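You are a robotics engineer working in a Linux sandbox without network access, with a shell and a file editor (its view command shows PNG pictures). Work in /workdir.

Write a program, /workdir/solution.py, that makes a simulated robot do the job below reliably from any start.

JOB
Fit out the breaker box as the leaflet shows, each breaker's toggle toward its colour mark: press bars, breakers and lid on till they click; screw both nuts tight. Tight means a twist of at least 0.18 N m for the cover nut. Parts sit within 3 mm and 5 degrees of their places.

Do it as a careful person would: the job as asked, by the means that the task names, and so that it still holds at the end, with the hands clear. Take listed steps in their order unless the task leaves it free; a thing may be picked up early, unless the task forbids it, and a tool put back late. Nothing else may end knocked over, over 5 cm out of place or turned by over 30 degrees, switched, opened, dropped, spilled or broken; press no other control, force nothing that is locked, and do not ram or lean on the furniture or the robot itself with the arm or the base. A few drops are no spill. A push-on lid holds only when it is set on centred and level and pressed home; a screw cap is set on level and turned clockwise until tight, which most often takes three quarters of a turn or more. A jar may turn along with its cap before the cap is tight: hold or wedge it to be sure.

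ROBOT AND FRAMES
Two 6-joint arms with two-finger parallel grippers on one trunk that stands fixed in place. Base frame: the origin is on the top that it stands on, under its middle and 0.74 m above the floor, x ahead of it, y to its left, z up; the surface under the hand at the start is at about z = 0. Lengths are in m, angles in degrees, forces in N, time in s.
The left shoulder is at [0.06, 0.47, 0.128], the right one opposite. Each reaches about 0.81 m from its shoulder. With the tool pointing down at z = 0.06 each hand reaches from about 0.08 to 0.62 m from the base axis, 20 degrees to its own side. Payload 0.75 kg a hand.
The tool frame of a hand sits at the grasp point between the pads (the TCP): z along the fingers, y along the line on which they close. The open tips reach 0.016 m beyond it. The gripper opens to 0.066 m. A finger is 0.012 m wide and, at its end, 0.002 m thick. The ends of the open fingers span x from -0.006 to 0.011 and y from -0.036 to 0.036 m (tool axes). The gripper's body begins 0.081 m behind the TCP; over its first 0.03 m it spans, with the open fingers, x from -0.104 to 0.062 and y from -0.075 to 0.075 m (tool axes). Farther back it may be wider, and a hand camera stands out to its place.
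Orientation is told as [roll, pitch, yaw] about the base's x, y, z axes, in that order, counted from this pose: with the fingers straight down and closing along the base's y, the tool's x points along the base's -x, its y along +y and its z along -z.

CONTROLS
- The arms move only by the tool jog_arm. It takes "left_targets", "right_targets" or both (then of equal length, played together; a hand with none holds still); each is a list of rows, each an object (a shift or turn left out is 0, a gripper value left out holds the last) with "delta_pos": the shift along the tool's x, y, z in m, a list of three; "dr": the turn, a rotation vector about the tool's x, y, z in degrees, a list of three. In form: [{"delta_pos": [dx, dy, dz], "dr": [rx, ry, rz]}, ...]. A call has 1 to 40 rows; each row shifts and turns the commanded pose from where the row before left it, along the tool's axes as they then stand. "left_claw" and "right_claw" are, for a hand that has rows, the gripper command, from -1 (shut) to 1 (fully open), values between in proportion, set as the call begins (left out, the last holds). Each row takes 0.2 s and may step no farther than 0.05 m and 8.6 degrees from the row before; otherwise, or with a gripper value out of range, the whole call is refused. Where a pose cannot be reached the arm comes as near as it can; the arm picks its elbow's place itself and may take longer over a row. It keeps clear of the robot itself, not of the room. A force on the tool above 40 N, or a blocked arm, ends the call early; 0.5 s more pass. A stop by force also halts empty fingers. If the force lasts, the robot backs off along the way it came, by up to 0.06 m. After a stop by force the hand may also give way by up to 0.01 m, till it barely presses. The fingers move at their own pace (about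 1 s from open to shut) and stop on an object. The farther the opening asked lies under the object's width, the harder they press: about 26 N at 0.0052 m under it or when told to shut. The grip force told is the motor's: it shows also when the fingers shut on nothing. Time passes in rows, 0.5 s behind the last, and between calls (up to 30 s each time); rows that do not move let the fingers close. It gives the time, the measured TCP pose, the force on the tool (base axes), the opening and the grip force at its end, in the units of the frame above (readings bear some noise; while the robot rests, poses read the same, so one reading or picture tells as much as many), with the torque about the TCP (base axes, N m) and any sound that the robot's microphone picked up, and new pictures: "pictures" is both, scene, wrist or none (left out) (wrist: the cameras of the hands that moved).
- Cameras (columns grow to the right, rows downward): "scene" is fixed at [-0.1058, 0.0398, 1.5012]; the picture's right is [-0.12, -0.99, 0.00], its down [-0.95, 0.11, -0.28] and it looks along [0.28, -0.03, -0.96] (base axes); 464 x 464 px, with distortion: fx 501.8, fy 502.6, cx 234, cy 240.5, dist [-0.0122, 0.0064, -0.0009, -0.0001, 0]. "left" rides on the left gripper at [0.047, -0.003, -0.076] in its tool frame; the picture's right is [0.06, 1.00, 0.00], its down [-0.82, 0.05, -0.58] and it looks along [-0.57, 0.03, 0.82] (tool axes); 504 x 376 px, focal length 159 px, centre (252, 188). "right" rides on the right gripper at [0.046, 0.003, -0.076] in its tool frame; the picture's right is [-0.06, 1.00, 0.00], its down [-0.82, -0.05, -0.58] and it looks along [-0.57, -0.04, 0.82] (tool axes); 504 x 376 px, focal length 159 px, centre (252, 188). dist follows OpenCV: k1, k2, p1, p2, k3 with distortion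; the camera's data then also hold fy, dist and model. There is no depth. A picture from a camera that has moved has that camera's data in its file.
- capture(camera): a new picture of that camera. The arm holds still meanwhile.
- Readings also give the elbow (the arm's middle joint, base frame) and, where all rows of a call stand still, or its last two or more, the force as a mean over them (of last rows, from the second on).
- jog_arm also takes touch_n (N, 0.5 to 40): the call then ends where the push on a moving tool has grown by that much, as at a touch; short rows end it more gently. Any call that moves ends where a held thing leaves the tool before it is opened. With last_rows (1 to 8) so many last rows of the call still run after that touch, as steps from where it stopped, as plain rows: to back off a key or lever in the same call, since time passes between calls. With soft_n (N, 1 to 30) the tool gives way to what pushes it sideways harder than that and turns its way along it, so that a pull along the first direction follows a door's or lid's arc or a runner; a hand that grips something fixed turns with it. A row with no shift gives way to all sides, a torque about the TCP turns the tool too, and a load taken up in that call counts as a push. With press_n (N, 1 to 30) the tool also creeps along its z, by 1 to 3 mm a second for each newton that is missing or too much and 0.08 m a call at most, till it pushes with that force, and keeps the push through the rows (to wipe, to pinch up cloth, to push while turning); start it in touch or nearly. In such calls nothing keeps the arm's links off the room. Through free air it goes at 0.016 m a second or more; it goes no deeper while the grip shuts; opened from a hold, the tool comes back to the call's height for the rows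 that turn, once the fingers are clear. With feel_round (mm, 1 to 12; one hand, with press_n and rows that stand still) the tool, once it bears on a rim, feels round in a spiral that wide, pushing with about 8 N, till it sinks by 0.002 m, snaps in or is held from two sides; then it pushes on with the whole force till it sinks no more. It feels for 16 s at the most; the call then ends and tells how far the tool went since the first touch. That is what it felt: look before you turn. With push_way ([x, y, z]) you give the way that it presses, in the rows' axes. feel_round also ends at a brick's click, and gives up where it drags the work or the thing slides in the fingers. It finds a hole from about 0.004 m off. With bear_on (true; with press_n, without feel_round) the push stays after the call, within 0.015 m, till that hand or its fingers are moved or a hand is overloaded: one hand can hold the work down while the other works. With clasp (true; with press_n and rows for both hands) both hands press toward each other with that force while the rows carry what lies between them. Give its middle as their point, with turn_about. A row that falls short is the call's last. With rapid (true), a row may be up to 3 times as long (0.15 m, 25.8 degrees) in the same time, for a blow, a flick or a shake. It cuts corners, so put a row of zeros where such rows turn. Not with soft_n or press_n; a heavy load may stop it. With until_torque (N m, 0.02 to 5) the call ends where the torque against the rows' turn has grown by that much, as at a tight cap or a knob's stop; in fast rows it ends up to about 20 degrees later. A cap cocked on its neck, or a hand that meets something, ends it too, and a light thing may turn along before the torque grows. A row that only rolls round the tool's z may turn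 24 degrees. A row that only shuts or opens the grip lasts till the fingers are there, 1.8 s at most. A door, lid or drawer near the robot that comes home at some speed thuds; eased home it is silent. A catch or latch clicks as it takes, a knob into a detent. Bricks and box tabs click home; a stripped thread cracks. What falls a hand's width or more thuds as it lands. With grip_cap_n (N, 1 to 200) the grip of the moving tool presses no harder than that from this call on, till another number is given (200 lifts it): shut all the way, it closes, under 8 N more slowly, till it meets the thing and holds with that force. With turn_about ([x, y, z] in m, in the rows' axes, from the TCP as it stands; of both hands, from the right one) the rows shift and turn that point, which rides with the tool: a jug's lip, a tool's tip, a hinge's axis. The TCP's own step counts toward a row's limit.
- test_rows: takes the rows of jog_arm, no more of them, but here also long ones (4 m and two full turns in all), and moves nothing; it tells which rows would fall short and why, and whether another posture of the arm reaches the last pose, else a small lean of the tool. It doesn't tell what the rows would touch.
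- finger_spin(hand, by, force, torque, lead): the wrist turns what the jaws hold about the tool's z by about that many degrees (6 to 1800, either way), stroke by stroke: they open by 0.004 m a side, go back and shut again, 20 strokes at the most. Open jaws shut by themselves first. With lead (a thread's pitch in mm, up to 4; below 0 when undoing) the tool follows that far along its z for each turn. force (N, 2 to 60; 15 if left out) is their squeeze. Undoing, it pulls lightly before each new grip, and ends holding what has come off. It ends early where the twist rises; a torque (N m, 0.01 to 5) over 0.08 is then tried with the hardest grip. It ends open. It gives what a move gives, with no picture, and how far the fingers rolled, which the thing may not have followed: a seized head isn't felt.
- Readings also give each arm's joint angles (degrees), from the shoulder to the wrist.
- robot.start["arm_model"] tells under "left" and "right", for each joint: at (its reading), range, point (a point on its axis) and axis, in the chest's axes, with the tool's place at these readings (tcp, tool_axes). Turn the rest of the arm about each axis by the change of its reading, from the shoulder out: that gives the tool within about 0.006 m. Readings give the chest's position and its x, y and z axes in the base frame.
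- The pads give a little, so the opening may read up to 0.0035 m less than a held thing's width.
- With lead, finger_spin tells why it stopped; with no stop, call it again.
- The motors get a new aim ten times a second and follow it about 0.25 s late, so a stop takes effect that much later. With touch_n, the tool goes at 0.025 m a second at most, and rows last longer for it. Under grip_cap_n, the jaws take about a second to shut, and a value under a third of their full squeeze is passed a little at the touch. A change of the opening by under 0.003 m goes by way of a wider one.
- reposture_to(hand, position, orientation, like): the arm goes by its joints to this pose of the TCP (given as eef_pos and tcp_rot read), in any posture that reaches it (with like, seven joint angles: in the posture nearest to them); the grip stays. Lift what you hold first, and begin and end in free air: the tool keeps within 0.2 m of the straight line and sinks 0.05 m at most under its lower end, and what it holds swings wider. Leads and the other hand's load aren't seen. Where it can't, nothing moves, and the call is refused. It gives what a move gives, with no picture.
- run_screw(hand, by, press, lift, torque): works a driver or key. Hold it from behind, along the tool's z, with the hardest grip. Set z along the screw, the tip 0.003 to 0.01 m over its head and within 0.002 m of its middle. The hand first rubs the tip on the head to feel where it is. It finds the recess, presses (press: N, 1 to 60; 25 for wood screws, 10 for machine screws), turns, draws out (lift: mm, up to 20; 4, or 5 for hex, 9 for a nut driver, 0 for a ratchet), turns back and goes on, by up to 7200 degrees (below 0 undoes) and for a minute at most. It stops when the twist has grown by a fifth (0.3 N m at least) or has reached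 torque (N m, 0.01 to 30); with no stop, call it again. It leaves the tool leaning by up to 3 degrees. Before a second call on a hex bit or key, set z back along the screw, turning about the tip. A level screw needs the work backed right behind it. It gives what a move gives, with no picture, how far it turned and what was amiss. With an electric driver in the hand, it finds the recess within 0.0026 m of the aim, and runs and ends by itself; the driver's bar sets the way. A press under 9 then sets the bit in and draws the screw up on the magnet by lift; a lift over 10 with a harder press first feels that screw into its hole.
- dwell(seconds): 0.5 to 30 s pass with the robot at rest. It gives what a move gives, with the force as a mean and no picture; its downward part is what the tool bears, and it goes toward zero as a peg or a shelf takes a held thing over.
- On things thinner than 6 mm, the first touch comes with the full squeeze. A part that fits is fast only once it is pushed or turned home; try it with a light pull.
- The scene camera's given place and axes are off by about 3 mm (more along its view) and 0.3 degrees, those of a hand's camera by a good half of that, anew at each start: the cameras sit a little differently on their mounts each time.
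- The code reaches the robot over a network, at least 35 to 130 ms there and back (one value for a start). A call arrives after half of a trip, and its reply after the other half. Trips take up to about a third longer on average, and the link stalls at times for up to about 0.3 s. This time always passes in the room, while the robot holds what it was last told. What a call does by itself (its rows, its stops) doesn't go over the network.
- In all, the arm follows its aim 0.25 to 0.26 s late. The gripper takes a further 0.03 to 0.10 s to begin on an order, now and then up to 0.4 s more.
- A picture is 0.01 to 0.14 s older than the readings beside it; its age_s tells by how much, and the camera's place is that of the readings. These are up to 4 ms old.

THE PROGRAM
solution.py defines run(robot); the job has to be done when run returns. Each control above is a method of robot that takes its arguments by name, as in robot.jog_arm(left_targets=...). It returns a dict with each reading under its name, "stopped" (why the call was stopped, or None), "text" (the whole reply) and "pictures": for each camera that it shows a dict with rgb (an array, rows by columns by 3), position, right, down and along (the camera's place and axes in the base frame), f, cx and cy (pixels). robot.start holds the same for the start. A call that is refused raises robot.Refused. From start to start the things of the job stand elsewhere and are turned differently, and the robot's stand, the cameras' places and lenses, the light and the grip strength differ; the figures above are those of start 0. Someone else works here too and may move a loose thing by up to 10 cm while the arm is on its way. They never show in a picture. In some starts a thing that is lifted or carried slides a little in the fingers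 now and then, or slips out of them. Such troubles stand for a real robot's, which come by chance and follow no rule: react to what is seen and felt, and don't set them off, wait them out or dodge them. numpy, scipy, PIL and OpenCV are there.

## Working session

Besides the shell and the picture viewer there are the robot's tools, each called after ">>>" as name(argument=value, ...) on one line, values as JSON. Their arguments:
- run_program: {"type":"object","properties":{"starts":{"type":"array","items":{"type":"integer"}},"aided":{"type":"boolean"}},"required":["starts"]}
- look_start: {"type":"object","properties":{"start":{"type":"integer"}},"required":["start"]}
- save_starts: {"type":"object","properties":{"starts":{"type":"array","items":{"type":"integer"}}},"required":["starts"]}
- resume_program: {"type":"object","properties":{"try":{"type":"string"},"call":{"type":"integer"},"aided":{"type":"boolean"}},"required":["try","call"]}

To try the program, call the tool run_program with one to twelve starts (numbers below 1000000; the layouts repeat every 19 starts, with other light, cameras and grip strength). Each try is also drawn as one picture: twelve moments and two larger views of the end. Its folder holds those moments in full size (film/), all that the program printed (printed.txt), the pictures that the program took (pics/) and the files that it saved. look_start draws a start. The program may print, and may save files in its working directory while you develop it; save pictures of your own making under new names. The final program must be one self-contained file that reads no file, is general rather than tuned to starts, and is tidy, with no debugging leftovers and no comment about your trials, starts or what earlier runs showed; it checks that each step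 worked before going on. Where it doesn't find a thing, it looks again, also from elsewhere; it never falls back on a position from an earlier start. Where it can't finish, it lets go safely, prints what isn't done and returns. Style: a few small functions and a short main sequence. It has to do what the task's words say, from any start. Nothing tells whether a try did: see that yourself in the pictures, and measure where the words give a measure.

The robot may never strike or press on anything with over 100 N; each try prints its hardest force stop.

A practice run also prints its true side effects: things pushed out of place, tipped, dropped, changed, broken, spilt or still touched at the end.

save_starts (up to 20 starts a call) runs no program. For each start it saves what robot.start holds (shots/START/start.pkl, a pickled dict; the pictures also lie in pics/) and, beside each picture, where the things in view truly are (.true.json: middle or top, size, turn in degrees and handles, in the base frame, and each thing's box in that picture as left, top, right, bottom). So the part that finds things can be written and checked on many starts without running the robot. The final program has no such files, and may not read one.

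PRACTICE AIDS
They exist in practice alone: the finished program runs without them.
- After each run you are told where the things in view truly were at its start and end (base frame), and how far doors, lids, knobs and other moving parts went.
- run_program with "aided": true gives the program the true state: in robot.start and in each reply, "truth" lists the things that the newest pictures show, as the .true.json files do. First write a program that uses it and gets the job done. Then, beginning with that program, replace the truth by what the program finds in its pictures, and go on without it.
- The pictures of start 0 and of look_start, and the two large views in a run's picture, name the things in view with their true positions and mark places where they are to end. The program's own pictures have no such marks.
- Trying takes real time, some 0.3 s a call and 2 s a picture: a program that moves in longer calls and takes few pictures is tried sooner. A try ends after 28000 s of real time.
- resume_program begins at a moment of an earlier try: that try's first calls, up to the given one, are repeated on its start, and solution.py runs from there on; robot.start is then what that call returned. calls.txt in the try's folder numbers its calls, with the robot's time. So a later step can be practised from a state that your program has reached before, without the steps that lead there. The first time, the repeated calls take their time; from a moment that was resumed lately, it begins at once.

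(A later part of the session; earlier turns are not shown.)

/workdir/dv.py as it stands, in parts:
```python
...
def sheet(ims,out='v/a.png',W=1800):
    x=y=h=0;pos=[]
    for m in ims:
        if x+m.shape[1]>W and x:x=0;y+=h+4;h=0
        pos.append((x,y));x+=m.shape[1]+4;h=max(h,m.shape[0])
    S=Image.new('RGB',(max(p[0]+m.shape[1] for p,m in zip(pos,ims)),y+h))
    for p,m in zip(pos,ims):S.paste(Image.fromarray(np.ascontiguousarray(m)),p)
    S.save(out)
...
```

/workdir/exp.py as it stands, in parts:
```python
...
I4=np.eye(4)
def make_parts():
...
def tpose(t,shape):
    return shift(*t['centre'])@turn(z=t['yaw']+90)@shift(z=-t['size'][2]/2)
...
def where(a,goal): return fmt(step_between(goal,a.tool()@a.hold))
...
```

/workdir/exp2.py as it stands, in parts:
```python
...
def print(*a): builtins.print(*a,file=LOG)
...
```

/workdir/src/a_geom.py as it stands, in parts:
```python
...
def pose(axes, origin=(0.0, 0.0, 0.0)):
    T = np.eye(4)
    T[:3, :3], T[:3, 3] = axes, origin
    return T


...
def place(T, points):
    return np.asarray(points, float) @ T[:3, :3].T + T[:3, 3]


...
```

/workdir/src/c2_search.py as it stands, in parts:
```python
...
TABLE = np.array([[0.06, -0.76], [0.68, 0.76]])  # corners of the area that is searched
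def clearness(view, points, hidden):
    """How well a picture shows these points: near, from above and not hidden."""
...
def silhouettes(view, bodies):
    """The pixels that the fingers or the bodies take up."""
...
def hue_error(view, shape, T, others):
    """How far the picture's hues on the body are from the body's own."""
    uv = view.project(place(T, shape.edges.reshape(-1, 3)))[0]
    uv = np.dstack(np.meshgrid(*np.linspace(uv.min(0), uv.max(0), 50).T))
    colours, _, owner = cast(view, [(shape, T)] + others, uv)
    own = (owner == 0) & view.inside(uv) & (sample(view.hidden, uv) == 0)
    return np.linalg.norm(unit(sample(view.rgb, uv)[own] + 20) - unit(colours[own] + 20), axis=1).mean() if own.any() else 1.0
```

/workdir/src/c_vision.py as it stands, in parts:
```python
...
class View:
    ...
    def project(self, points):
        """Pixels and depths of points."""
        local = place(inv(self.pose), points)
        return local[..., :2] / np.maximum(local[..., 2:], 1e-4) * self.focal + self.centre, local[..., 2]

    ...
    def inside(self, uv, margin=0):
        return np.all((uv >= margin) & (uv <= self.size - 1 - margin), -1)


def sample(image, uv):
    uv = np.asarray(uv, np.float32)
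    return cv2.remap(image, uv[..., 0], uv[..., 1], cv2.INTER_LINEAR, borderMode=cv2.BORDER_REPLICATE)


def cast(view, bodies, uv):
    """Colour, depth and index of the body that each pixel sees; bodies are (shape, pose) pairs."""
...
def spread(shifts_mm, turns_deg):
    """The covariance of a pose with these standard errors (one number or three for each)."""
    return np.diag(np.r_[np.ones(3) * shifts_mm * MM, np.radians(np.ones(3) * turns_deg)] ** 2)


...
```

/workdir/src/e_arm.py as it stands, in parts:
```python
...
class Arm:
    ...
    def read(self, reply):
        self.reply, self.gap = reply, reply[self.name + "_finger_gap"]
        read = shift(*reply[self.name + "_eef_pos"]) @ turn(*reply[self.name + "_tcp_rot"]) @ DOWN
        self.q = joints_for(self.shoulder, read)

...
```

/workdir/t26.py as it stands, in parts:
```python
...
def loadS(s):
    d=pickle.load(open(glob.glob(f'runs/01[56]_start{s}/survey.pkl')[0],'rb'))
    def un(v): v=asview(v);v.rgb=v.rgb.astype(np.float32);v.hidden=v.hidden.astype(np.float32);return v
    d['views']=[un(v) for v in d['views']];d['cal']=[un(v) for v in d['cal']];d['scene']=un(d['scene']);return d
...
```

```bash
cd /workdir && for f in t26.py t27.py solution.py tab.py; do echo "#### $f"; cat $f; done; cat o1.txt o2.txt
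```

```text
#### t26.py
exec(open('exp.py').read());exec(open('src/c2_search.py').read())
import sys
def loadS(s):
    d=pickle.load(open(glob.glob(f'runs/01[56]_start{s}/survey.pkl')[0],'rb'))
    def un(v): v=asview(v);v.rgb=v.rgb.astype(np.float32);v.hidden=v.hidden.astype(np.float32);return v
    d['views']=[un(v) for v in d['views']];d['cal']=[un(v) for v in d['cal']];d['scene']=un(d['scene']);return d
if __name__=='__main__':
  P=make_parts();kinds={p.name:p for p in P}
  for s in map(int,sys.argv[1:]):
    d=loadS(s);M=Map(d['views']);t0=time.time()
    for n,p in kinds.items():
        tr=[t for t in d['truth'] if t['name']==n];t1=time.time();C=M.likely_poses(p.shape,shift(z=.009),8);o=[]
        for sc,T in C:
            t=min(tr,key=lambda t:np.linalg.norm(t['centre'][:2]-T[:2,3]));e=np.linalg.norm(t['centre'][:2]-T[:2,3])*1e3
            o.append('%.2f*(%.0f,%.0f)'%(sc,e,(heading(T)-t['yaw']-90+180)%360-180) if e<15 else '%.2f'%sc)
        print(s,n[:8],len(tr),' '.join(o[:6]),'%.1fs'%(time.time()-t1))
    X=np.stack(np.meshgrid(*(np.arange(*e,.002) for e in TABLE.T),[.02],indexing='ij'),-1)[:,:,0]
    W=[clearness(v,X)[...,None] for v in d['views']];im=sum(w*sample(v.rgb,v.project(X)[0]) for w,v in zip(W,d['views']))/(sum(W)+1e-6)
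    Image.fromarray(im.astype(np.uint8)[::-1,::-1]).save(f'v/m{s}.png')
#### t27.py
exec(open('t26.py').read().split("if __name__")[0])
def lying(shape,R):
    c=place(R,shape.edges.reshape(-1,3));m=(c.min(0)+c.max(0))/2;return shift(-m[0],-m[1],.006-c[:,2].min())@R
def verify(views,shapes,T,oth):
    pts=place(T,shapes[0].edges[::3,0])[None]
    cl=[clearness(v,pts,v.hidden).mean() for v in views];v=views[int(np.argmax(cl))]
    errs=[hue_error(v,s,T,oth) for s in shapes];k=int(np.argmin(errs))
    f=Fit(v,[(shapes[k],I4)],T,spread((4,4,3),(4,4,5)),oth);return k,f,hue_error(v,shapes[k],f.pose,oth)
P=make_parts();K=[([11],180,0),([10],180,0),([5,3,4],360,0),([2],360,1),([14],180,0),([0,1],180,1),([12],1,0)]
for s in map(int,sys.argv[1:]):
    d=loadS(s);b=d['box'];V=d['views'];t0=time.time()
    C=likely_poses([d['scene']],[],BOX,shift(z=.009),360,3);F=[Fit(d['scene'],[(BOX,I4)],T,spread((6,6,.1),(.01,.01,2))) for T in C]
    print('== %d box'%s,' '.join('%.2f'%f.score for f in F),fmt(step_between(b,F[0].pose)),'%.1fs'%(time.time()-t0),end=' ');t0=time.time()
    F=[Fit(d['scene'],[(LEAFLET,I4)],shift(b[0,3]+.263,b[1,3]+y),spread((8,12,.1),(.01,.01,2))) for y in np.arange(-.14,.15,.02)];f=max(F,key=lambda f:f.score)
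    print('leaf',' '.join('%.0f'%(100*f.score) for f in F),fmt(step_between(b,f.pose)),'%.1fs'%(time.time()-t0))
    known=[(BOX,b),(LEAFLET,f.pose),(WALLS,shift(*b[:2,3])),(ARM_BASE,shift(.06,.47)),(ARM_BASE,shift(.06,-.47))];ground=[(BOARD,b),(HOLDER,b@shift(.195,0,.002))]
    for ks,yaws,lie in K:
        shapes=[P[k].shape for k in ks];t0=time.time();out=[]
        rests=[I4]+([turn(x=90),turn(x=-90)] if ks==[2] else [turn(y=90)] if lie else [])
        need=sum(P[k].name==p.name for k in ks for p in P)
        for ri,R in enumerate(rests):
            for T in likely_poses(V,known,shapes[0],lying(shapes[0],R),360 if ri else yaws,need+4):
                k,f,e=verify(V,shapes,T,ground+known);c=place(f.pose,(shapes[0].low+shapes[0].high)/2)
                tr=[t for t in d['truth'] if t['name']==P[ks[k]].name];err=min([np.linalg.norm(t['centre']-c)*1e3 for t in tr]+[99])
                out.append((f.score-e,'%s%.0f/%.0f%s'%('L' if ri else '',100*f.score,100*e,'*%.0f'%err if err<15 else ''),shapes[k],f.pose,err))
        out.sort(key=lambda o:-o[0]);print('  ',P[ks[0]].name[:9],' '.join(o[1] for o in out[:need+2]),'%.1fs'%(time.time()-t0),'' if all(o[4]<15 for o in out[:need]) else '<<<<')
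        known+=[(o[2],o[3]) for o in out[:need] if o[4]<15]+([ground[1]] if ks==[10] else [])
#### solution.py
exec(open('/workdir/exp3.py').read())
import os
def pack(v):
    d=dict(v.__dict__);d['rgb']=d['rgb'].astype(np.uint8);d['hidden']=d['hidden'].astype(np.uint8);return d
def run(robot):
    n=int(os.getcwd().split('start')[-1]);w=W();w.robot=robot;w.arms={h:Arm(robot,h) for h in SH};w.parts=[]
    w.arms['left'].travel(shift(.25,.45,.2)@DOWN,.2);r=w.arms['right'].travel(shift(.25,-.45,.2)@DOWN,.2,pictures='scene')
    truth=list(r['truth']);c=[t for t in truth+list(robot.start['truth']) if t['name']=='busbar comb'][0]['centre'];w.box=shift(c[0]-.195,c[1],.009)
    w.fixed=[(BOX,w.box),(BOARD,w.box),(HOLDER,w.box@shift(.195,0,.002))]
    out=dict(scene=pack(View(r['pictures']['scene'])),box=w.box,views=[],cal=[])
    try:
      for h in('left','right'):
        a=w.arms[h];s=-a.side
        for az,tilt,side in [(0,0,10),(90,20,0),(-80,-25,0),(0,25,20)]:
            T=w.box@shift(z=.01)@turn(z=az*s)@turn(x=side*s)@turn(y=-tilt)@DOWN@shift(-.025,0,-.11)
            a.travel(a.within_reach(T),.16);v=a.look();see_box(w,a,v);out['cal'].append(pack(v))
        for x,y in [(.42,.02),(.26,.13),(.46,.23),(.26,.34),(.44,.44),(.28,.56)]:
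            a.travel(a.within_reach(shift(x,y*a.side,.15)@turn(z=90*s)@DOWN),.15)
            r=robot.capture(camera=h);out['views'].append(pack(a.aim(View(r['pictures'][h]))));truth+=r['truth']
        if h=='left' or n not in(0,2): park(w,h)
      out['truth']=list({(t['name'],tuple(np.round(t['centre'],2))):t for t in truth}.values());pickle.dump(out,open('survey.pkl','wb'))
      if n in(0,2):
        base=w.box@shift(0,-.0862,.0292)@shift(0,0,.016)
        a.travel(raised(base@DOWN,.04),.16,claw=-1.);see_box(w,a,a.look())
        for x in(0,14,16,18,20,22,24,26,28,-26,-28,-30,-32,-34):
            T=shift(-x*MM)@base@DOWN
            a.move(raised(T,.008),.01);a.settle(raised(T,.004),.0005,5);b=step_between(T,a.tool());a.follow(line(a.tool(),raised(T,-.005),.0015,5),1,touching=True)
            print('edge at tool x',(20-x) if x>0 else (-20-x),fmt(b),fmt(step_between(T,a.tool())),Fz(a));a.move(raised(a.tool(),.012),.004)
        park(w,h)
    except Exception: print(traceback.format_exc())
#### tab.py
import json,pickle,collections
T=collections.defaultdict(list)
for i in range(19):
    seen={}
    for c in ['scene','left','right']:
        for t in json.load(open(f'shots/{i}/pics/000_{c}.true.json'))['things']:
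            seen[(t['name'],tuple(t['centre']))]=t
    for k,t in sorted(seen.items()): T[t['name']].append((i,t['centre'],t['yaw'],t['tilt'],t['foot_top_z'],t['size'],[x for x in t if x not in('name','centre','size','yaw','tilt','foot_top_z','box')]))
    s=pickle.load(open(f'shots/{i}/start.pkl','rb'))
    p=s['pictures']
    print(i,s['left_eef_pos'],s['left_tcp_rot'],s['right_eef_pos'],s['right_tcp_rot'],p['scene']['position'],p['scene']['f'],p['left']['f'],p['right']['f'],p['left']['rgb'].shape,p['scene']['rgb'].shape,'dist' in p['left'], s['arm_model']['left']['point'][0],s['arm_model']['right']['point'][0],s['chest position'])
for n,l in T.items():
    print(n,l[0][5])
    for r in l: print('  ',r[:5],r[6] or '')
== 0 box 0.36 0.20 0.06 [-4.8 -3.5 -0. ] [-0.   0.   0.1] 2.0s leaf 20 22 23 25 25 25 44 44 44 25 23 22 22 21 19 [255.9   2.4  -9. ] [-0.   0.   0.6] 0.9s
   breaker b 89/3*0 23/11 3/10 2.3s 
   busbar co 58/9*10 17/35 16/36 2.4s 
   sixteen a 70/9*1 65/8*2 63/7*2 64/11*2 60/10*1 56/8*3 44/14 30/14 16/15 4.3s <<<<
   main brea 74/5*3 23/6 L8/15 8.3s 
   window li 56/4*2 30/7 9/4 2.0s 
   earth ter 52/15*2 45/17*1 L50/25 L46/25 6.2s 
   cover nut 53/10*4 12/13 7/20 5/18 1.1s <<<<
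== 1 box 0.43 0.23 0.16 [-3.  -4.5 -0. ] [-0.   0.  -0.2] 2.1s leaf 20 20 20 20 21 22 23 26 47 47 47 27 25 25 24 [261.7  41.5  -9. ] [ 0.   0.  -1.5] 1.1s
   breaker b 84/3*3 49/5 39/5 2.5s 
   busbar co 60/10*11 23/37 17/36 2.5s 
   sixteen a 62/8*3 60/7*6 59/8*4 57/8*6 56/7*3 53/8*3 18/17 9/17 8/16 4.5s <<<<
   main brea L17/18 11/12 L9/14 8.6s <<<<
   window li 29/3*5 18/5 7/15 2.1s 
   earth ter 35/13*4 33/12*4 L24/25*8 L12/21*10 6.9s 
   cover nut 59/8*2 46/8*5 16/14 12/10 1.1s 
== 2 box 0.43 0.19 0.10 [ 1.6  3.4 -0. ] [-0.   0.   0.2] 2.3s leaf 23 39 39 39 23 21 21 19 19 18 17 15 14 14 12 [276.  -99.1  -9. ] [-0.   0.   0.5] 1.0s
   breaker b 79/4*4 50/4 14/6 1.7s 
   busbar co 59/8*12 16/36 14/37 2.7s 
   sixteen a 67/6*1 67/7*0 67/10*1 65/8*2 55/7*1 58/11*1 53/9*2 21/16 15/18 5.2s 
   main brea L7/15 L7/15 6/14 8.5s <<<<
   window li 30/3*4 16/5 12/5 2.1s 
   earth ter 34/11*3 33/18*3 L26/19*8 L26/28 5.8s 
   cover nut 65/10*4 45/9*4 15/18 12/20 1.4s 
== 3 box 0.33 0.20 0.12 [-2.9  4.4 -0. ] [-0.   0.   0.1] 2.3s leaf 24 25 26 27 27 28 52 52 52 29 27 27 25 25 23 [263.4  -4.2  -9. ] [ 0.   0.  -0.7] 0.7s
   breaker b 55/5*8 7/13 6/12 1.9s 
   busbar co 60/9*12 13/40 9/44 2.6s 
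   sixteen a 65/5*1 66/9*1 62/7*2 62/7*1 55/6*1 55/9*1 54/8*2 19/15 17/17 4.7s 
   main brea 69/4*1 L14/11 L13/11 8.2s 
   window li 36/3*5 18/5 15/6 1.8s 
   earth ter 51/18*5 47/19*3 39/12*4 L39/26 6.3s 
   cover nut 71/5*5 48/11*5 10/21 7/19 0.9s 
== 4 box 0.43 0.22 0.18 [-0.2  1.8  0. ] [ 0.   0.  -0.1] 1.7s leaf 17 18 18 19 22 23 23 25 24 42 42 26 26 24 24 [266.4  49.3  -9. ] [-0.   0.   1.8] 0.7s
   breaker b 74/2*2 28/4 8/14 1.5s 
   busbar co 56/9*10 19/37 9/33 2.6s 
   sixteen a 69/6*1 70/8*1 65/8*1 63/7*1 64/8*1 57/7*1 21/13 5/15 5/17 4.4s <<<<
   main brea 53/5*1 L21/8 L11/13 7.8s 
   window li 49/5*2 28/7 27/7 1.8s 
   earth ter 44/18 L42/25 L36/25 L24/24*6 6.0s <<<<
   cover nut 57/7*4 44/8*4 17/17 8/13 0.9s 
== 5 box 0.37 0.15 0.14 [ 3.6 -5.1 -0. ] [-0.   0.   0.1] 1.8s leaf 16 17 18 19 20 19 41 41 41 18 18 18 16 15 15 [264.3  -4.4  -9. ] [ 0.  -0.  -0.1] 0.6s
   breaker b 83/3*2 46/6 7/14 1.4s 
   busbar co 60/8*10 18/34 17/33 2.6s 
   sixteen a 72/7*1 70/9*2 66/8*1 64/8*1 65/9*2 63/8*2 62/8*2 19/15 14/16 4.0s 
   main brea 58/7*2 L9/14 L7/14 8.9s 
   window li 28/3*2 23/7 13/7 2.1s 
   earth ter 55/17 L50/23 L42/24 15/25 5.9s <<<<
   cover nut 69/9*4 37/9*4 24/9 13/10 1.0s 
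== 7 box 0.37 0.15 0.13 [ 7.3 -6.   0. ] [-0.  -0.  -0.1] 2.0s leaf 10 10 10 13 13 14 14 14 26 26 26 14 13 13 13 [270.4  35.2  -9. ] [ 0.  -0.  -0.4] 0.9s
   breaker b 81/3*3 23/9 10/15 2.1s 
   busbar co 60/7*12 13/35 9/38 2.5s 
   sixteen a 63/6*1 63/7*0 64/10*1 61/8*1 59/7*2 56/9*2 54/10*2 15/18 12/19 4.4s 
   main brea 60/6*6 L12/8 L12/8 8.0s 
   window li 31/4*4 22/9 12/12 1.9s 
   earth ter 47/13*3 33/13*2 L37/21*12 L35/21*9 6.5s 
   cover nut 64/9*6 55/15*4 10/18 6/20 1.1s 
== 9 box 0.44 0.21 0.20 [-9.7  2.6 -0. ] [-0.  0.  0.] 2.2s leaf 23 25 25 27 48 48 27 26 24 23 22 22 20 17 16 [259.7 -41.5  -9. ] [ 0.   0.  -1.1] 1.2s
   breaker b 45/4*8 22/5 16/5 2.4s 
   busbar co 56/10*10 18/34 18/35 2.4s 
   sixteen a 67/7*1 63/7*2 64/9*1 59/7*2 60/10*1 58/9*1 53/7*2 15/14 12/15 4.4s 
   main brea L11/15 L10/14 L10/14 8.1s <<<<
   window li 25/4*4 13/19 7/20 2.0s 
   earth ter 43/13*5 30/13*2 L41/26 L32/24 6.8s 
   cover nut 18/6 15/8 15/9 9/17 1.0s <<<<
== 12 box 0.44 0.20 0.18 [-2.1 -0.5 -0. ] [-0.   0.  -0.1] 1.9s leaf 19 19 21 21 21 37 37 37 37 19 18 17 17 17 16 [266.  -14.1  -9. ] [-0.  -0.   0.4] 0.7s
   breaker b 8/11 6/11 6/11 2.2s <<<<
   busbar co 58/12*11 18/35 15/37 3.1s 
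   sixteen a 68/7*6 68/8*1 68/11*6 62/7*6 57/7*6 58/8*6 56/9*6 19/14 19/15 4.4s 
   main brea L13/5 L16/13 L16/14 8.2s <<<<
   window li 38/4*4 20/6 13/6 1.9s 
   earth ter 43/13*6 L42/23*11 L36/21*11 L23/28 5.6s 
   cover nut 59/7*3 36/7*9 22/12 10/17 0.8s 
== 13 box 0.54 0.23 0.20 [2.9 1.4 0. ] [ 0.  -0.   0.3] 1.8s leaf 12 13 13 14 15 15 17 37 37 38 18 17 17 16 15 [271.8  18.5  -9. ] [-0.   0.   1.9] 0.5s
   breaker b 78/5*3 6/12 5/16 1.3s 
   busbar co 61/7*10 10/26 8/26 2.7s 
   sixteen a 71/7*1 70/9*2 64/10*2 63/9*2 59/7*3 57/8*1 23/15 18/14 7/18 3.8s <<<<
   main brea 59/6*1 17/8 9/13 7.3s 
   window li 19/3*6 17/13 6/6 2.0s 
   earth ter 59/17 46/16*2 L46/24 L18/28 5.8s <<<<
   cover nut 61/8*5 14/10 13/9 7/15 0.8s <<<<
== 17 box 0.36 0.13 0.18 [-2.3  7.7 -0. ] [ 0. -0. -0.] 2.0s leaf 20 26 24 26 26 25 53 53 53 25 25 25 25 23 21 [254.9   7.1  -9. ] [ 0.  -0.  -0.4] 0.7s
   breaker b 87/3*2 53/4 13/8 1.5s 
   busbar co 59/8*11 13/30 10/32 2.2s 
   sixteen a 69/7*1 68/8*1 58/9*1 55/8*1 52/9*2 51/8*2 21/17 17/19 16/18 4.4s <<<<
   main brea L71/5*3 L69/5*3 L8/13 7.3s 
   window li 28/9 24/5*5 13/8 2.1s <<<<
   earth ter 45/16*3 L41/23 L31/27 L28/25 5.9s <<<<
   cover nut 57/9*3 15/9*14 10/11 7/11 1.1s 
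== 18 box 0.50 0.17 0.16 [-8.5 -2.2 -0. ] [-0.  0. -0.] 2.0s leaf 21 21 19 44 44 44 18 17 17 16 15 16 16 14 12 [259.2 -49.9  -9. ] [-0.   0.  -0.3] 1.1s
   breaker b 85/5*0 22/6 19/15 1.3s 
   busbar co 61/8*12 16/36 15/37 2.3s 
   sixteen a 68/7*1 66/6*4 67/10*4 64/9*4 60/7*4 56/9*4 57/11*4 21/18 18/17 4.1s 
   main brea 68/4*6 15/18 11/15 7.7s 
   window li 36/4*3 20/6 17/6 2.7s 
   earth ter 51/13*4 42/14*2 L38/20*9 L39/23*12 6.2s 
   cover nut 56/10*4 54/10*3 12/10 5/20 1.0s 
```

View /workdir/start0/pics/000_scene.png

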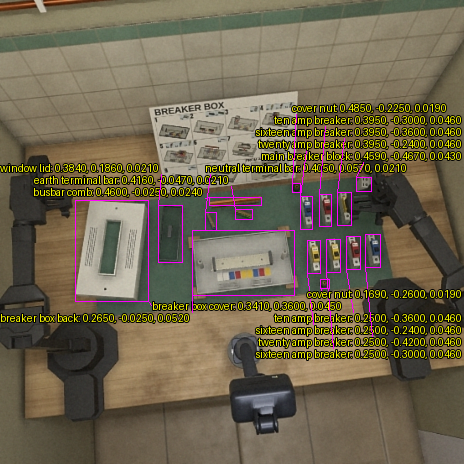

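```bash
cd /workdir && cat > t28.py <<'E'
exec(open('t26.py').read().split("if __name__")[0])
ims=[]
for s in map(int,sys.argv[1:]):
    d=loadS(s);V=d['views']
    X=np.stack(np.meshgrid(*(np.arange(*e,.002) for e in TABLE.T),[.02],indexing='ij'),-1)[:,:,0]
    Wt=[clearness(v,X,v.hidden)[...,None] for v in V];im=sum(w*sample(v.rgb,v.project(X)[0]) for w,v in zip(Wt,V))/(sum(Wt)+1e-6)
    im=np.ascontiguousarray(im.clip(0,255).astype(np.uint8))
    for t in d['truth']:
        c=(np.array(t['centre'][:2])-TABLE[0])/.002;cv2.circle(im,(int(c[1]),int(c[0])),3,(255,0,255),1)
    for v in V:
        c=(v.pose[:2,3]-TABLE[0])/.002;cv2.drawMarker(im,(int(c[1]),int(c[0])),(0,255,255),cv2.MARKER_CROSS,8)
    im=np.ascontiguousarray(im[::-1,::-1]);cv2.putText(im,str(s),(5,20),0,.7,(255,255,255),2);ims.append(im)
    print(s,len(d['truth']),sorted(set(p.name for p in make_parts())-set(t['name'] for t in d['truth'])),sum('amp' in t['name'] for t in d['truth']),sum('nut' in t['name'] for t in d['truth']))
sheet(ims,W=1600)
E
python3 t28.py 0 1 2 4 5 9 12 13 17 18
```

```text
0 18 [] 7 2
1 18 [] 7 2
2 18 [] 7 2
4 18 [] 7 2
5 18 [] 7 2
9 18 [] 7 2
12 17 [] 7 2
13 18 [] 7 2
17 17 [] 7 2
18 18 [] 7 2
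```

View /workdir/v/a.png

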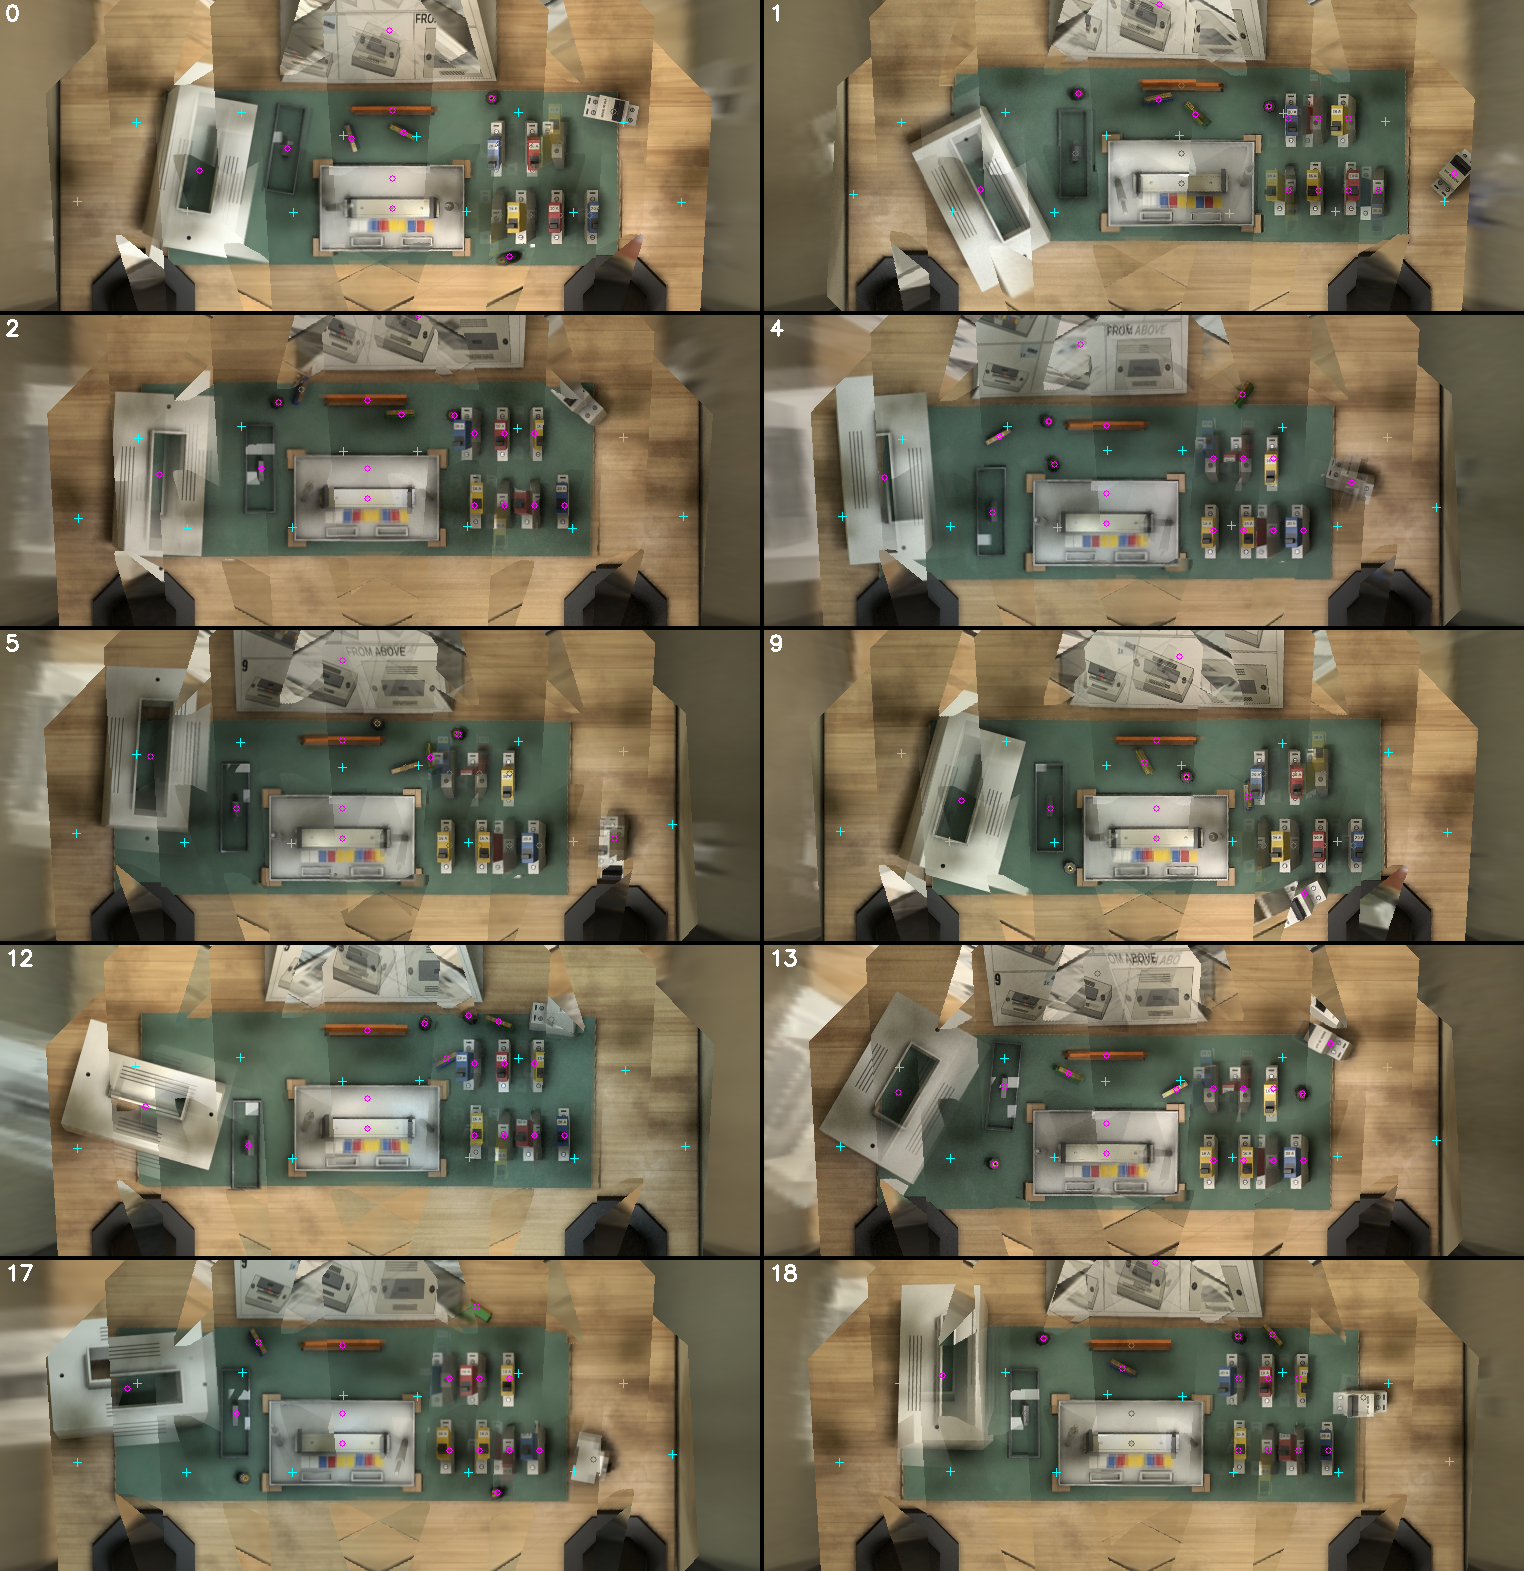

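```bash
cd /workdir && cat > t29.py <<'E'
exec(open('t26.py').read().split("if __name__")[0])
d=loadS(5);V=d['views']
sheet([np.where(v.hidden[...,None]>0,v.rgb*.6+[80,0,0],v.rgb).clip(0,255).astype(np.uint8)[::-1,::-1] for v in [V[6],V[7],V[8],V[9],V[10],d['cal'][4]]],W=1530)
E
python3 t29.py; python3 tab.py | grep -A20 -E "^(main|window|breaker box cover|earth|neutral)" | cut -c1-70 | head -110
```

```text
breaker box cover [0.29, 0.17, 0.072]
   (0, [0.341, 0.36, 0.045], -10.0, 0, [0.009, 0.082]) 
   (1, [0.302, 0.326, 0.045], 27.0, 0, [0.009, 0.082]) 
   (2, [0.362, 0.44, 0.045], 177.0, 0, [0.009, 0.082]) 
   (3, [0.369, 0.443, 0.045], -139.0, 0, [0.009, 0.082]) 
   (4, [0.356, 0.519, 0.045], 5.0, 0, [0.009, 0.082]) 
   (5, [0.428, 0.459, 0.044], -4.0, 3, [0.0, 0.088]) 
   (6, [0.349, 0.523, 0.045], 73.0, 0, [0.009, 0.082]) 
   (7, [0.315, 0.447, 0.045], 84.0, 0, [0.009, 0.082]) 
   (8, [0.336, 0.469, 0.049], 167.0, 4, [0.005, 0.094]) 
   (9, [0.341, 0.365, 0.045], -15.0, 0, [0.009, 0.082]) 
   (10, [0.396, 0.45, 0.043], 175.0, 3, [0.0, 0.087]) 
   (11, [0.377, 0.436, 0.045], 35.0, 0, [0.009, 0.082]) 
   (12, [0.359, 0.468, 0.045], 74.0, 0, [0.009, 0.082]) 
   (13, [0.386, 0.491, 0.045], 150.0, 0, [0.009, 0.082]) 
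   (14, [0.385, 0.413, 0.045], -140.0, 0, [0.009, 0.082]) 
   (15, [0.399, 0.507, 0.045], -172.0, 0, [0.009, 0.082]) 
   (16, [0.398, 0.321, 0.045], -154.0, 0, [0.009, 0.082]) 
   (17, [0.424, 0.504, 0.045], 94.0, 0, [0.009, 0.082]) 
   (18, [0.45, 0.403, 0.044], -1.0, 3, [0.0, 0.089]) 
busbar comb [0.162, 0.006, 0.025]
--
earth terminal bar [0.056, 0.012, 0.024]
   (0, [0.416, -0.047, 0.021], -117.0, 0, [0.009, 0.033]) 
   (1, [0.453, -0.103, 0.021], -134.0, 0, [0.009, 0.033]) 
   (2, [0.482, -0.043, 0.021], 92.0, 0, [0.009, 0.033]) 
   (3, [0.546, -0.241, 0.021], -22.0, 0, [0.009, 0.033]) 
   (4, [0.523, -0.198, 0.017], -31.0, 12, [0.0, 0.035]) 
   (5, [0.427, -0.101, 0.021], -174.0, 0, [0.009, 0.033]) 
   (6, [0.396, 0.016, 0.021], -70.0, 0, [0.009, 0.033]) 
   (7, [0.439, -0.038, 0.021], -95.0, 0, [0.009, 0.033]) 
   (8, [0.457, 0.331, 0.021], -129.0, 0, [0.009, 0.033]) 
   (9, [0.417, -0.001, 0.021], -151.0, 0, [0.009, 0.033]) 
   (10, [0.485, -0.153, 0.021], 61.0, 0, [0.009, 0.033]) 
   (11, [0.476, 0.146, 0.021], -145.0, 0, [0.009, 0.033]) 
   (12, [0.529, -0.237, 0.021], -110.0, 0, [0.009, 0.033]) 
   (13, [0.424, 0.15, 0.021], -116.0, 0, [0.009, 0.033]) 
   (14, [0.43, -0.173, 0.021], 78.0, 0, [0.009, 0.033]) 
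   (15, [0.452, 0.159, 0.021], 58.0, 0, [0.009, 0.033]) 
   (16, [0.451, -0.148, 0.021], 171.0, 0, [0.009, 0.033]) 
   (17, [0.589, -0.194, 0.006], -124.0, 90, [0.0, 0.012]) 
   (18, [0.532, -0.257, 0.021], 40.0, 0, [0.009, 0.033]) 
main breaker block [0.036, 0.09, 0.074]
   (0, [0.459, -0.467, 0.043], -11.0, 8, [0.0, 0.086]) 
   (1, [0.335, -0.622, 0.037], 48.0, 0, [0.0, 0.074]) 
   (2, [0.504, -0.408, 0.046], -43.0, 0, [0.009, 0.083]) 
   (3, [0.202, -0.282, 0.046], 0.0, 0, [0.009, 0.083]) 
   (4, [0.347, -0.415, 0.042], -15.0, 6, [0.0, 0.084]) 
   (5, [0.264, -0.47, 0.037], -92.0, 0, [0.0, 0.074]) 
   (6, [0.217, -0.459, 0.037], 51.0, 0, [0.0, 0.074]) 
   (7, [0.277, -0.444, 0.043], -179.0, 8, [0.0, 0.086]) 
   (8, [0.154, -0.174, 0.046], -178.0, 0, [0.009, 0.083]) 
   (9, [0.155, -0.322, 0.046], 27.0, 0, [0.009, 0.083]) 
   (10, [0.449, -0.392, 0.046], 82.0, 0, [0.009, 0.083]) 
   (12, [0.532, -0.344, 0.046], -7.0, 0, [0.009, 0.083]) 
   (13, [0.485, -0.374, 0.043], 151.0, 8, [0.0, 0.086]) 
   (14, [0.499, -0.53, 0.037], 87.0, 0, [0.0, 0.074]) 
   (15, [0.412, -0.446, 0.037], 116.0, 0, [0.0, 0.074]) 
   (16, [0.525, -0.359, 0.046], -4.0, 0, [0.009, 0.083]) 
   (17, [0.283, -0.428, 0.018], -79.0, 90, [0.0, 0.036]) 
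   (18, [0.406, -0.439, 0.043], 180.0, 8, [0.0, 0.086]) 
neutral terminal bar [0.056, 0.012, 0.024]
   (0, [0.405, 0.057, 0.021], 18.0, 0, [0.009, 0.033]) 
   (1, [0.482, -0.029, 0.021], -78.0, 0, [0.009, 0.033]) 
   (2, [0.532, 0.156, 0.021], -18.0, 0, [0.009, 0.033]) 
   (3, [0.474, 0.15, 0.021], 83.0, 0, [0.009, 0.033]) 
   (4, [0.439, 0.289, 0.021], -61.0, 0, [0.009, 0.033]) 
   (5, [0.406, -0.051, 0.021], 107.0, 0, [0.009, 0.033]) 
   (6, [0.457, 0.255, 0.021], 152.0, 0, [0.009, 0.033]) 
   (7, [0.481, 0.061, 0.021], -84.0, 0, [0.009, 0.033]) 
   (8, [0.476, 0.256, 0.021], -25.0, 0, [0.009, 0.033]) 
   (9, [0.349, -0.21, 0.021], -178.0, 0, [0.009, 0.033]) 
   (10, [0.405, 0.07, 0.021], -90.0, 0, [0.009, 0.033]) 
   (11, [0.457, 0.085, 0.021], -172.0, 0, [0.009, 0.033]) 
   (12, [0.455, -0.134, 0.021], 120.0, 0, [0.009, 0.033]) 
   (13, [0.393, -0.064, 0.021], -62.0, 0, [0.009, 0.033]) 
   (14, [0.464, 0.029, 0.021], -124.0, 0, [0.009, 0.033]) 
   (15, [0.543, -0.218, 0.021], -93.0, 0, [0.009, 0.033]) 
   (16, [0.538, -0.223, 0.021], -85.0, 0, [0.009, 0.033]) 
   (17, [0.516, 0.243, 0.021], 30.0, 0, [0.009, 0.033]) 
   (18, [0.464, 0.042, 0.021], -117.0, 0, [0.009, 0.033]) 
sixteen amp breaker [0.018, 0.09, 0.074]
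--
window lid [0.178, 0.059, 0.023]
   (0, [0.384, 0.186, 0.021], -9.0, 0, [0.009, 0.032]) 
   (1, [0.375, 0.137, 0.021], 0.0, 0, [0.009, 0.032]) 
   (2, [0.375, 0.237, 0.021], 0.0, 0, [0.009, 0.032]) 
   (3, [0.375, 0.237, 0.021], 0.0, 0, [0.009, 0.032]) 
   (4, [0.287, 0.303, 0.021], -180.0, 0, [0.009, 0.032]) 
   (5, [0.325, 0.287, 0.021], 0.0, 0, [0.009, 0.032]) 
   (6, [0.325, 0.287, 0.021], 0.0, 0, [0.009, 0.032]) 
   (7, [0.472, 0.273, 0.021], -94.0, 0, [0.009, 0.032]) 
   (8, [0.316, 0.307, 0.021], -154.0, 0, [0.009, 0.032]) 
   (9, [0.325, 0.187, 0.021], 0.0, 0, [0.009, 0.032]) 
   (10, [0.325, 0.237, 0.021], 0.0, 0, [0.009, 0.032]) 
   (11, [0.375, 0.237, 0.021], 0.0, 0, [0.009, 0.032]) 
   (12, [0.281, 0.263, 0.021], -180.0, 0, [0.009, 0.032]) 
   (13, [0.398, 0.278, 0.021], -5.0, 0, [0.009, 0.032]) 
   (14, [0.375, 0.187, 0.021], 0.0, 0, [0.009, 0.032]) 
   (15, [0.375, 0.287, 0.021], 0.0, 0, [0.009, 0.032]) 
   (16, [0.375, 0.137, 0.021], 0.0, 0, [0.009, 0.032]) 
   (17, [0.375, 0.287, 0.021], 0.0, 0, [0.009, 0.032]) 
   (18, [0.375, 0.237, 0.021], 0.0, 0, [0.009, 0.032]) 
breaker box work board [0.9, 0.36, 0.02]
```

View /workdir/v/a.png

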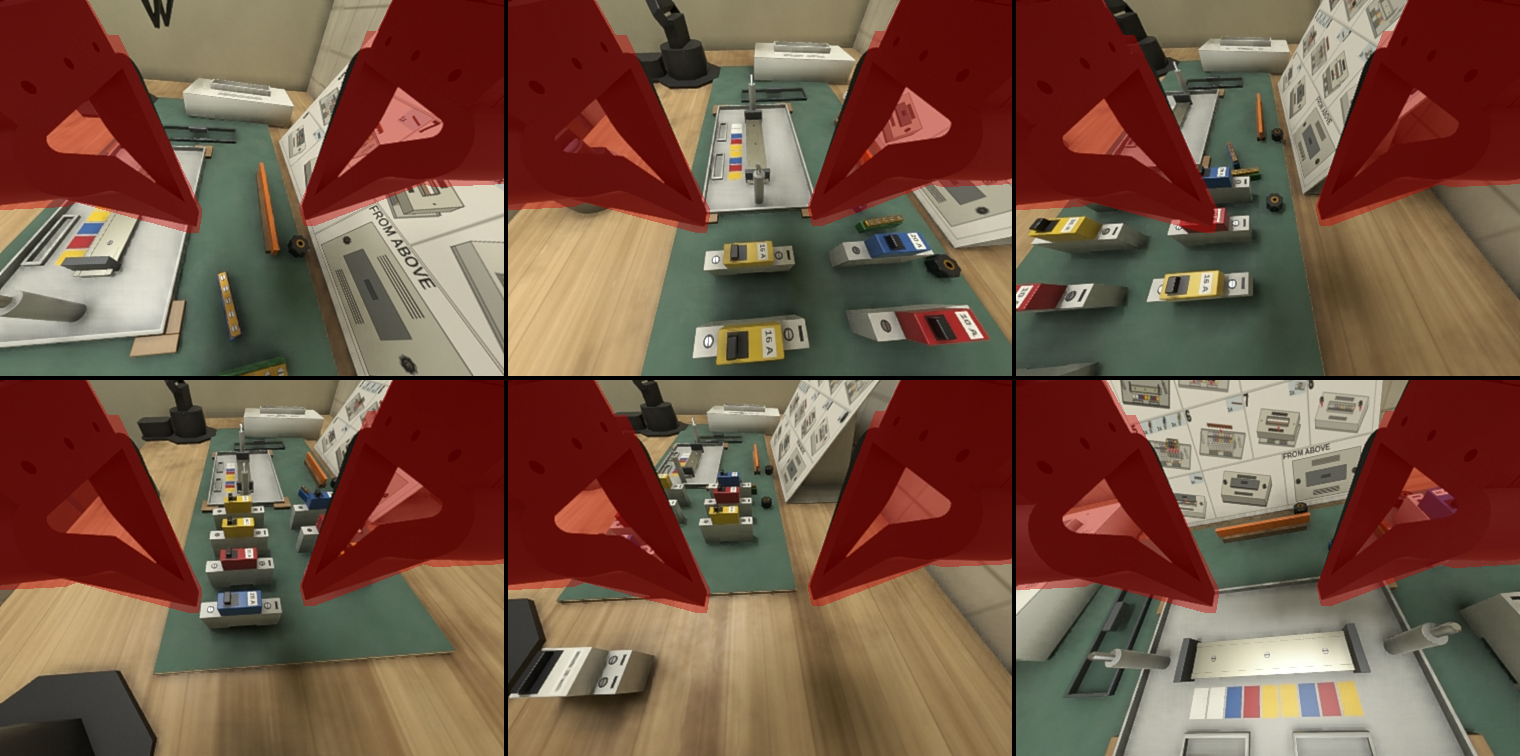

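```bash
cd /workdir && cat > t30.py <<'E'
exec(open('t26.py').read().split("if __name__")[0])
# bar colour classification over views
def hues(view, shape, T, others):
    uv = view.project(place(T, shape.edges.reshape(-1, 3)))[0]
    uv = np.dstack(np.meshgrid(*np.linspace(uv.min(0), uv.max(0), 50).T))
    colours, _, owner = cast(view, [(shape, T)] + others, uv)
    own = (owner == 0) & view.inside(uv) & (sample(view.hidden, uv) == 0)
    return sample(view.rgb, uv)[own],colours[own]
P=make_parts()
for s in [0,1,2,3,4,5,7,9,12,13,18]:
    d=loadS(s);b=d['box'];V=d['views']+d['cal']
    known=[(BOX,b),(BOARD,b)]+[(p.shape,tpose(t,p.shape)) for p in {p.name:p for p in P}.values() for t in d['truth'] if t['name']==p.name and 'terminal' not in p.name]
    for k in (0,1):
        t=[t for t in d['truth'] if t['name']==P[k].name][0];T=tpose(t,P[k].shape);pts=place(T,P[k].shape.edges[::3,0])[None]
        cl=np.array([clearness(v,pts,silhouettes(v,known[2:])).mean() for v in V]);o=[]
        for i in np.argsort(-cl)[:4]:
            f=Fit(V[i],[(P[k].shape,I4)],T,spread((4,4,3),(4,4,5)),known);real,exp_=hues(V[i],P[k].shape,f.pose,known);base=exp_[:,0]<40;base&=exp_.max(1)>45
            o.append('%.2f %.2f/%.2f %s'%(f.score,*[hue_error(V[i],P[j].shape,f.pose,known) for j in (k,1-k)],np.median(real[base],0).astype(int) if base.any() else ''))
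        print(s,k,' | '.join(o))
E
python3 t30.py
```

```text
0 0 0.52 0.15/0.22 [56 58 33] | 0.41 0.15/0.25 [50 77 51] | 0.40 0.11/0.24 [39 71 37] | 0.38 0.12/0.28 [31 57 28]
0 1 0.46 0.18/0.19 [54 55 62] | 0.42 0.16/0.23 [19 31 40] | 0.43 0.22/0.26 [51 61 62] | 0.37 0.18/0.25 [43 57 68]
1 0 0.34 0.12/0.23 [41 65 39] | 0.38 0.11/0.22 [37 65 38] | 0.29 0.12/0.27 [20 41 19] | 0.40 0.11/0.25 [33 57 32]
1 1 0.34 0.14/0.22 [21 34 46] | 0.43 0.16/0.23 [33 46 56] | 0.42 0.15/0.28 [20 35 51] | 0.27 0.12/0.27 [28 51 79]
2 0 0.30 0.11/0.23 [24 40 21] | 0.24 0.14/0.26 [27 44 25] | 0.37 0.13/0.27 [20 39 19] | 0.27 0.11/0.27 [36 67 36]
2 1 0.32 0.18/0.23 [15 22 27] | 0.40 0.17/0.30 [21 36 53] | 0.39 0.18/0.29 [21 32 45] | 0.28 0.17/0.27 [41 56 66]
3 0 0.37 0.12/0.23 [22 34 16] | 0.37 0.14/0.29 [21 36 15] | 0.42 0.15/0.31 [34 46 20] | 0.62 0.15/0.31 [35 47 22]
3 1 0.50 0.19/0.23 [44 57 68] | 0.25 0.15/0.29 [17 32 49] | 0.21 0.21/0.30 [43 62 76] | 0.39 0.16/0.27 [16 28 42]
4 0 0.28 0.14/0.28 [30 43 20] | 0.47 0.15/0.30 [35 51 26] | 0.28 0.15/0.34 [48 65 35] | 0.39 0.19/0.33 [36 46 22]
4 1 0.43 0.20/0.18 [48 45 35] | 0.40 0.20/0.26 [22 33 41] | 0.32 0.17/0.31 [22 40 58] | 0.25 0.16/0.31 [16 33 54]
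5 0 0.38 0.12/0.25 [42 61 35] | 0.38 0.15/0.25 [35 52 31] | 0.34 0.15/0.28 [18 36 19] | 0.40 0.13/0.20 [18 31 16]
5 1 0.56 0.19/0.17 [55 56 55] | 0.44 0.19/0.23 [27 33 40] | 0.38 0.25/0.25 [52 59 52] | 0.29 0.28/0.30 [26 34 36]
7 0 0.46 0.14/0.22 [51 57 29] | 0.36 0.14/0.24 [36 54 33] | 0.32 0.11/0.24 [25 48 23] | 0.31 0.13/0.26 [20 38 19]
7 1 0.35 0.13/0.21 [17 31 43] | 0.37 0.16/0.26 [24 39 54] | 0.30 0.11/0.25 [20 40 62] | 0.36 0.14/0.27 [10 24 38]
9 0 0.39 0.12/0.22 [26 40 20] | 0.34 0.13/0.23 [32 51 31] | 0.36 0.12/0.25 [28 53 29] | 0.27 0.12/0.23 [63 76 42]
9 1 0.41 0.13/0.20 [46 62 76] | 0.35 0.16/0.21 [47 56 69] | 0.28 0.14/0.23 [14 26 37] | 0.41 0.17/0.22 [12 20 27]
12 0 0.42 0.14/0.22 [22 38 23] | 0.24 0.20/0.30 [50 67 43] | 0.41 0.15/0.31 [37 65 36] | 0.20 0.16/0.16 
12 1 0.43 0.18/0.25 [43 66 96] | 0.28 0.14/0.30 [17 36 59] | 0.35 0.20/0.26 [34 45 51] | 0.53 0.29/0.25 [31 41 38]
13 0 0.46 0.15/0.25 [57 76 49] | 0.26 0.12/0.26 [19 40 19] | 0.33 0.13/0.28 [16 34 16] | 0.34 0.13/0.28 [37 63 36]
13 1 0.54 0.19/0.17 [65 66 55] | 0.41 0.17/0.23 [18 30 37] | 0.43 0.22/0.25 [58 71 83] | 0.26 0.23/0.28 [35 47 49]
18 0 0.50 0.13/0.22 [30 37 16] | 0.29 0.16/0.29 [38 49 22] | 0.16 0.13/0.23 [48 78 44] | 0.41 0.14/0.30 [30 54 28]
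18 1 0.42 0.14/0.19 [22 33 39] | 0.47 0.22/0.22 [36 40 41] | 0.31 0.13/0.25 [23 42 63] | 0.43 0.14/0.25 [30 51 72]
```

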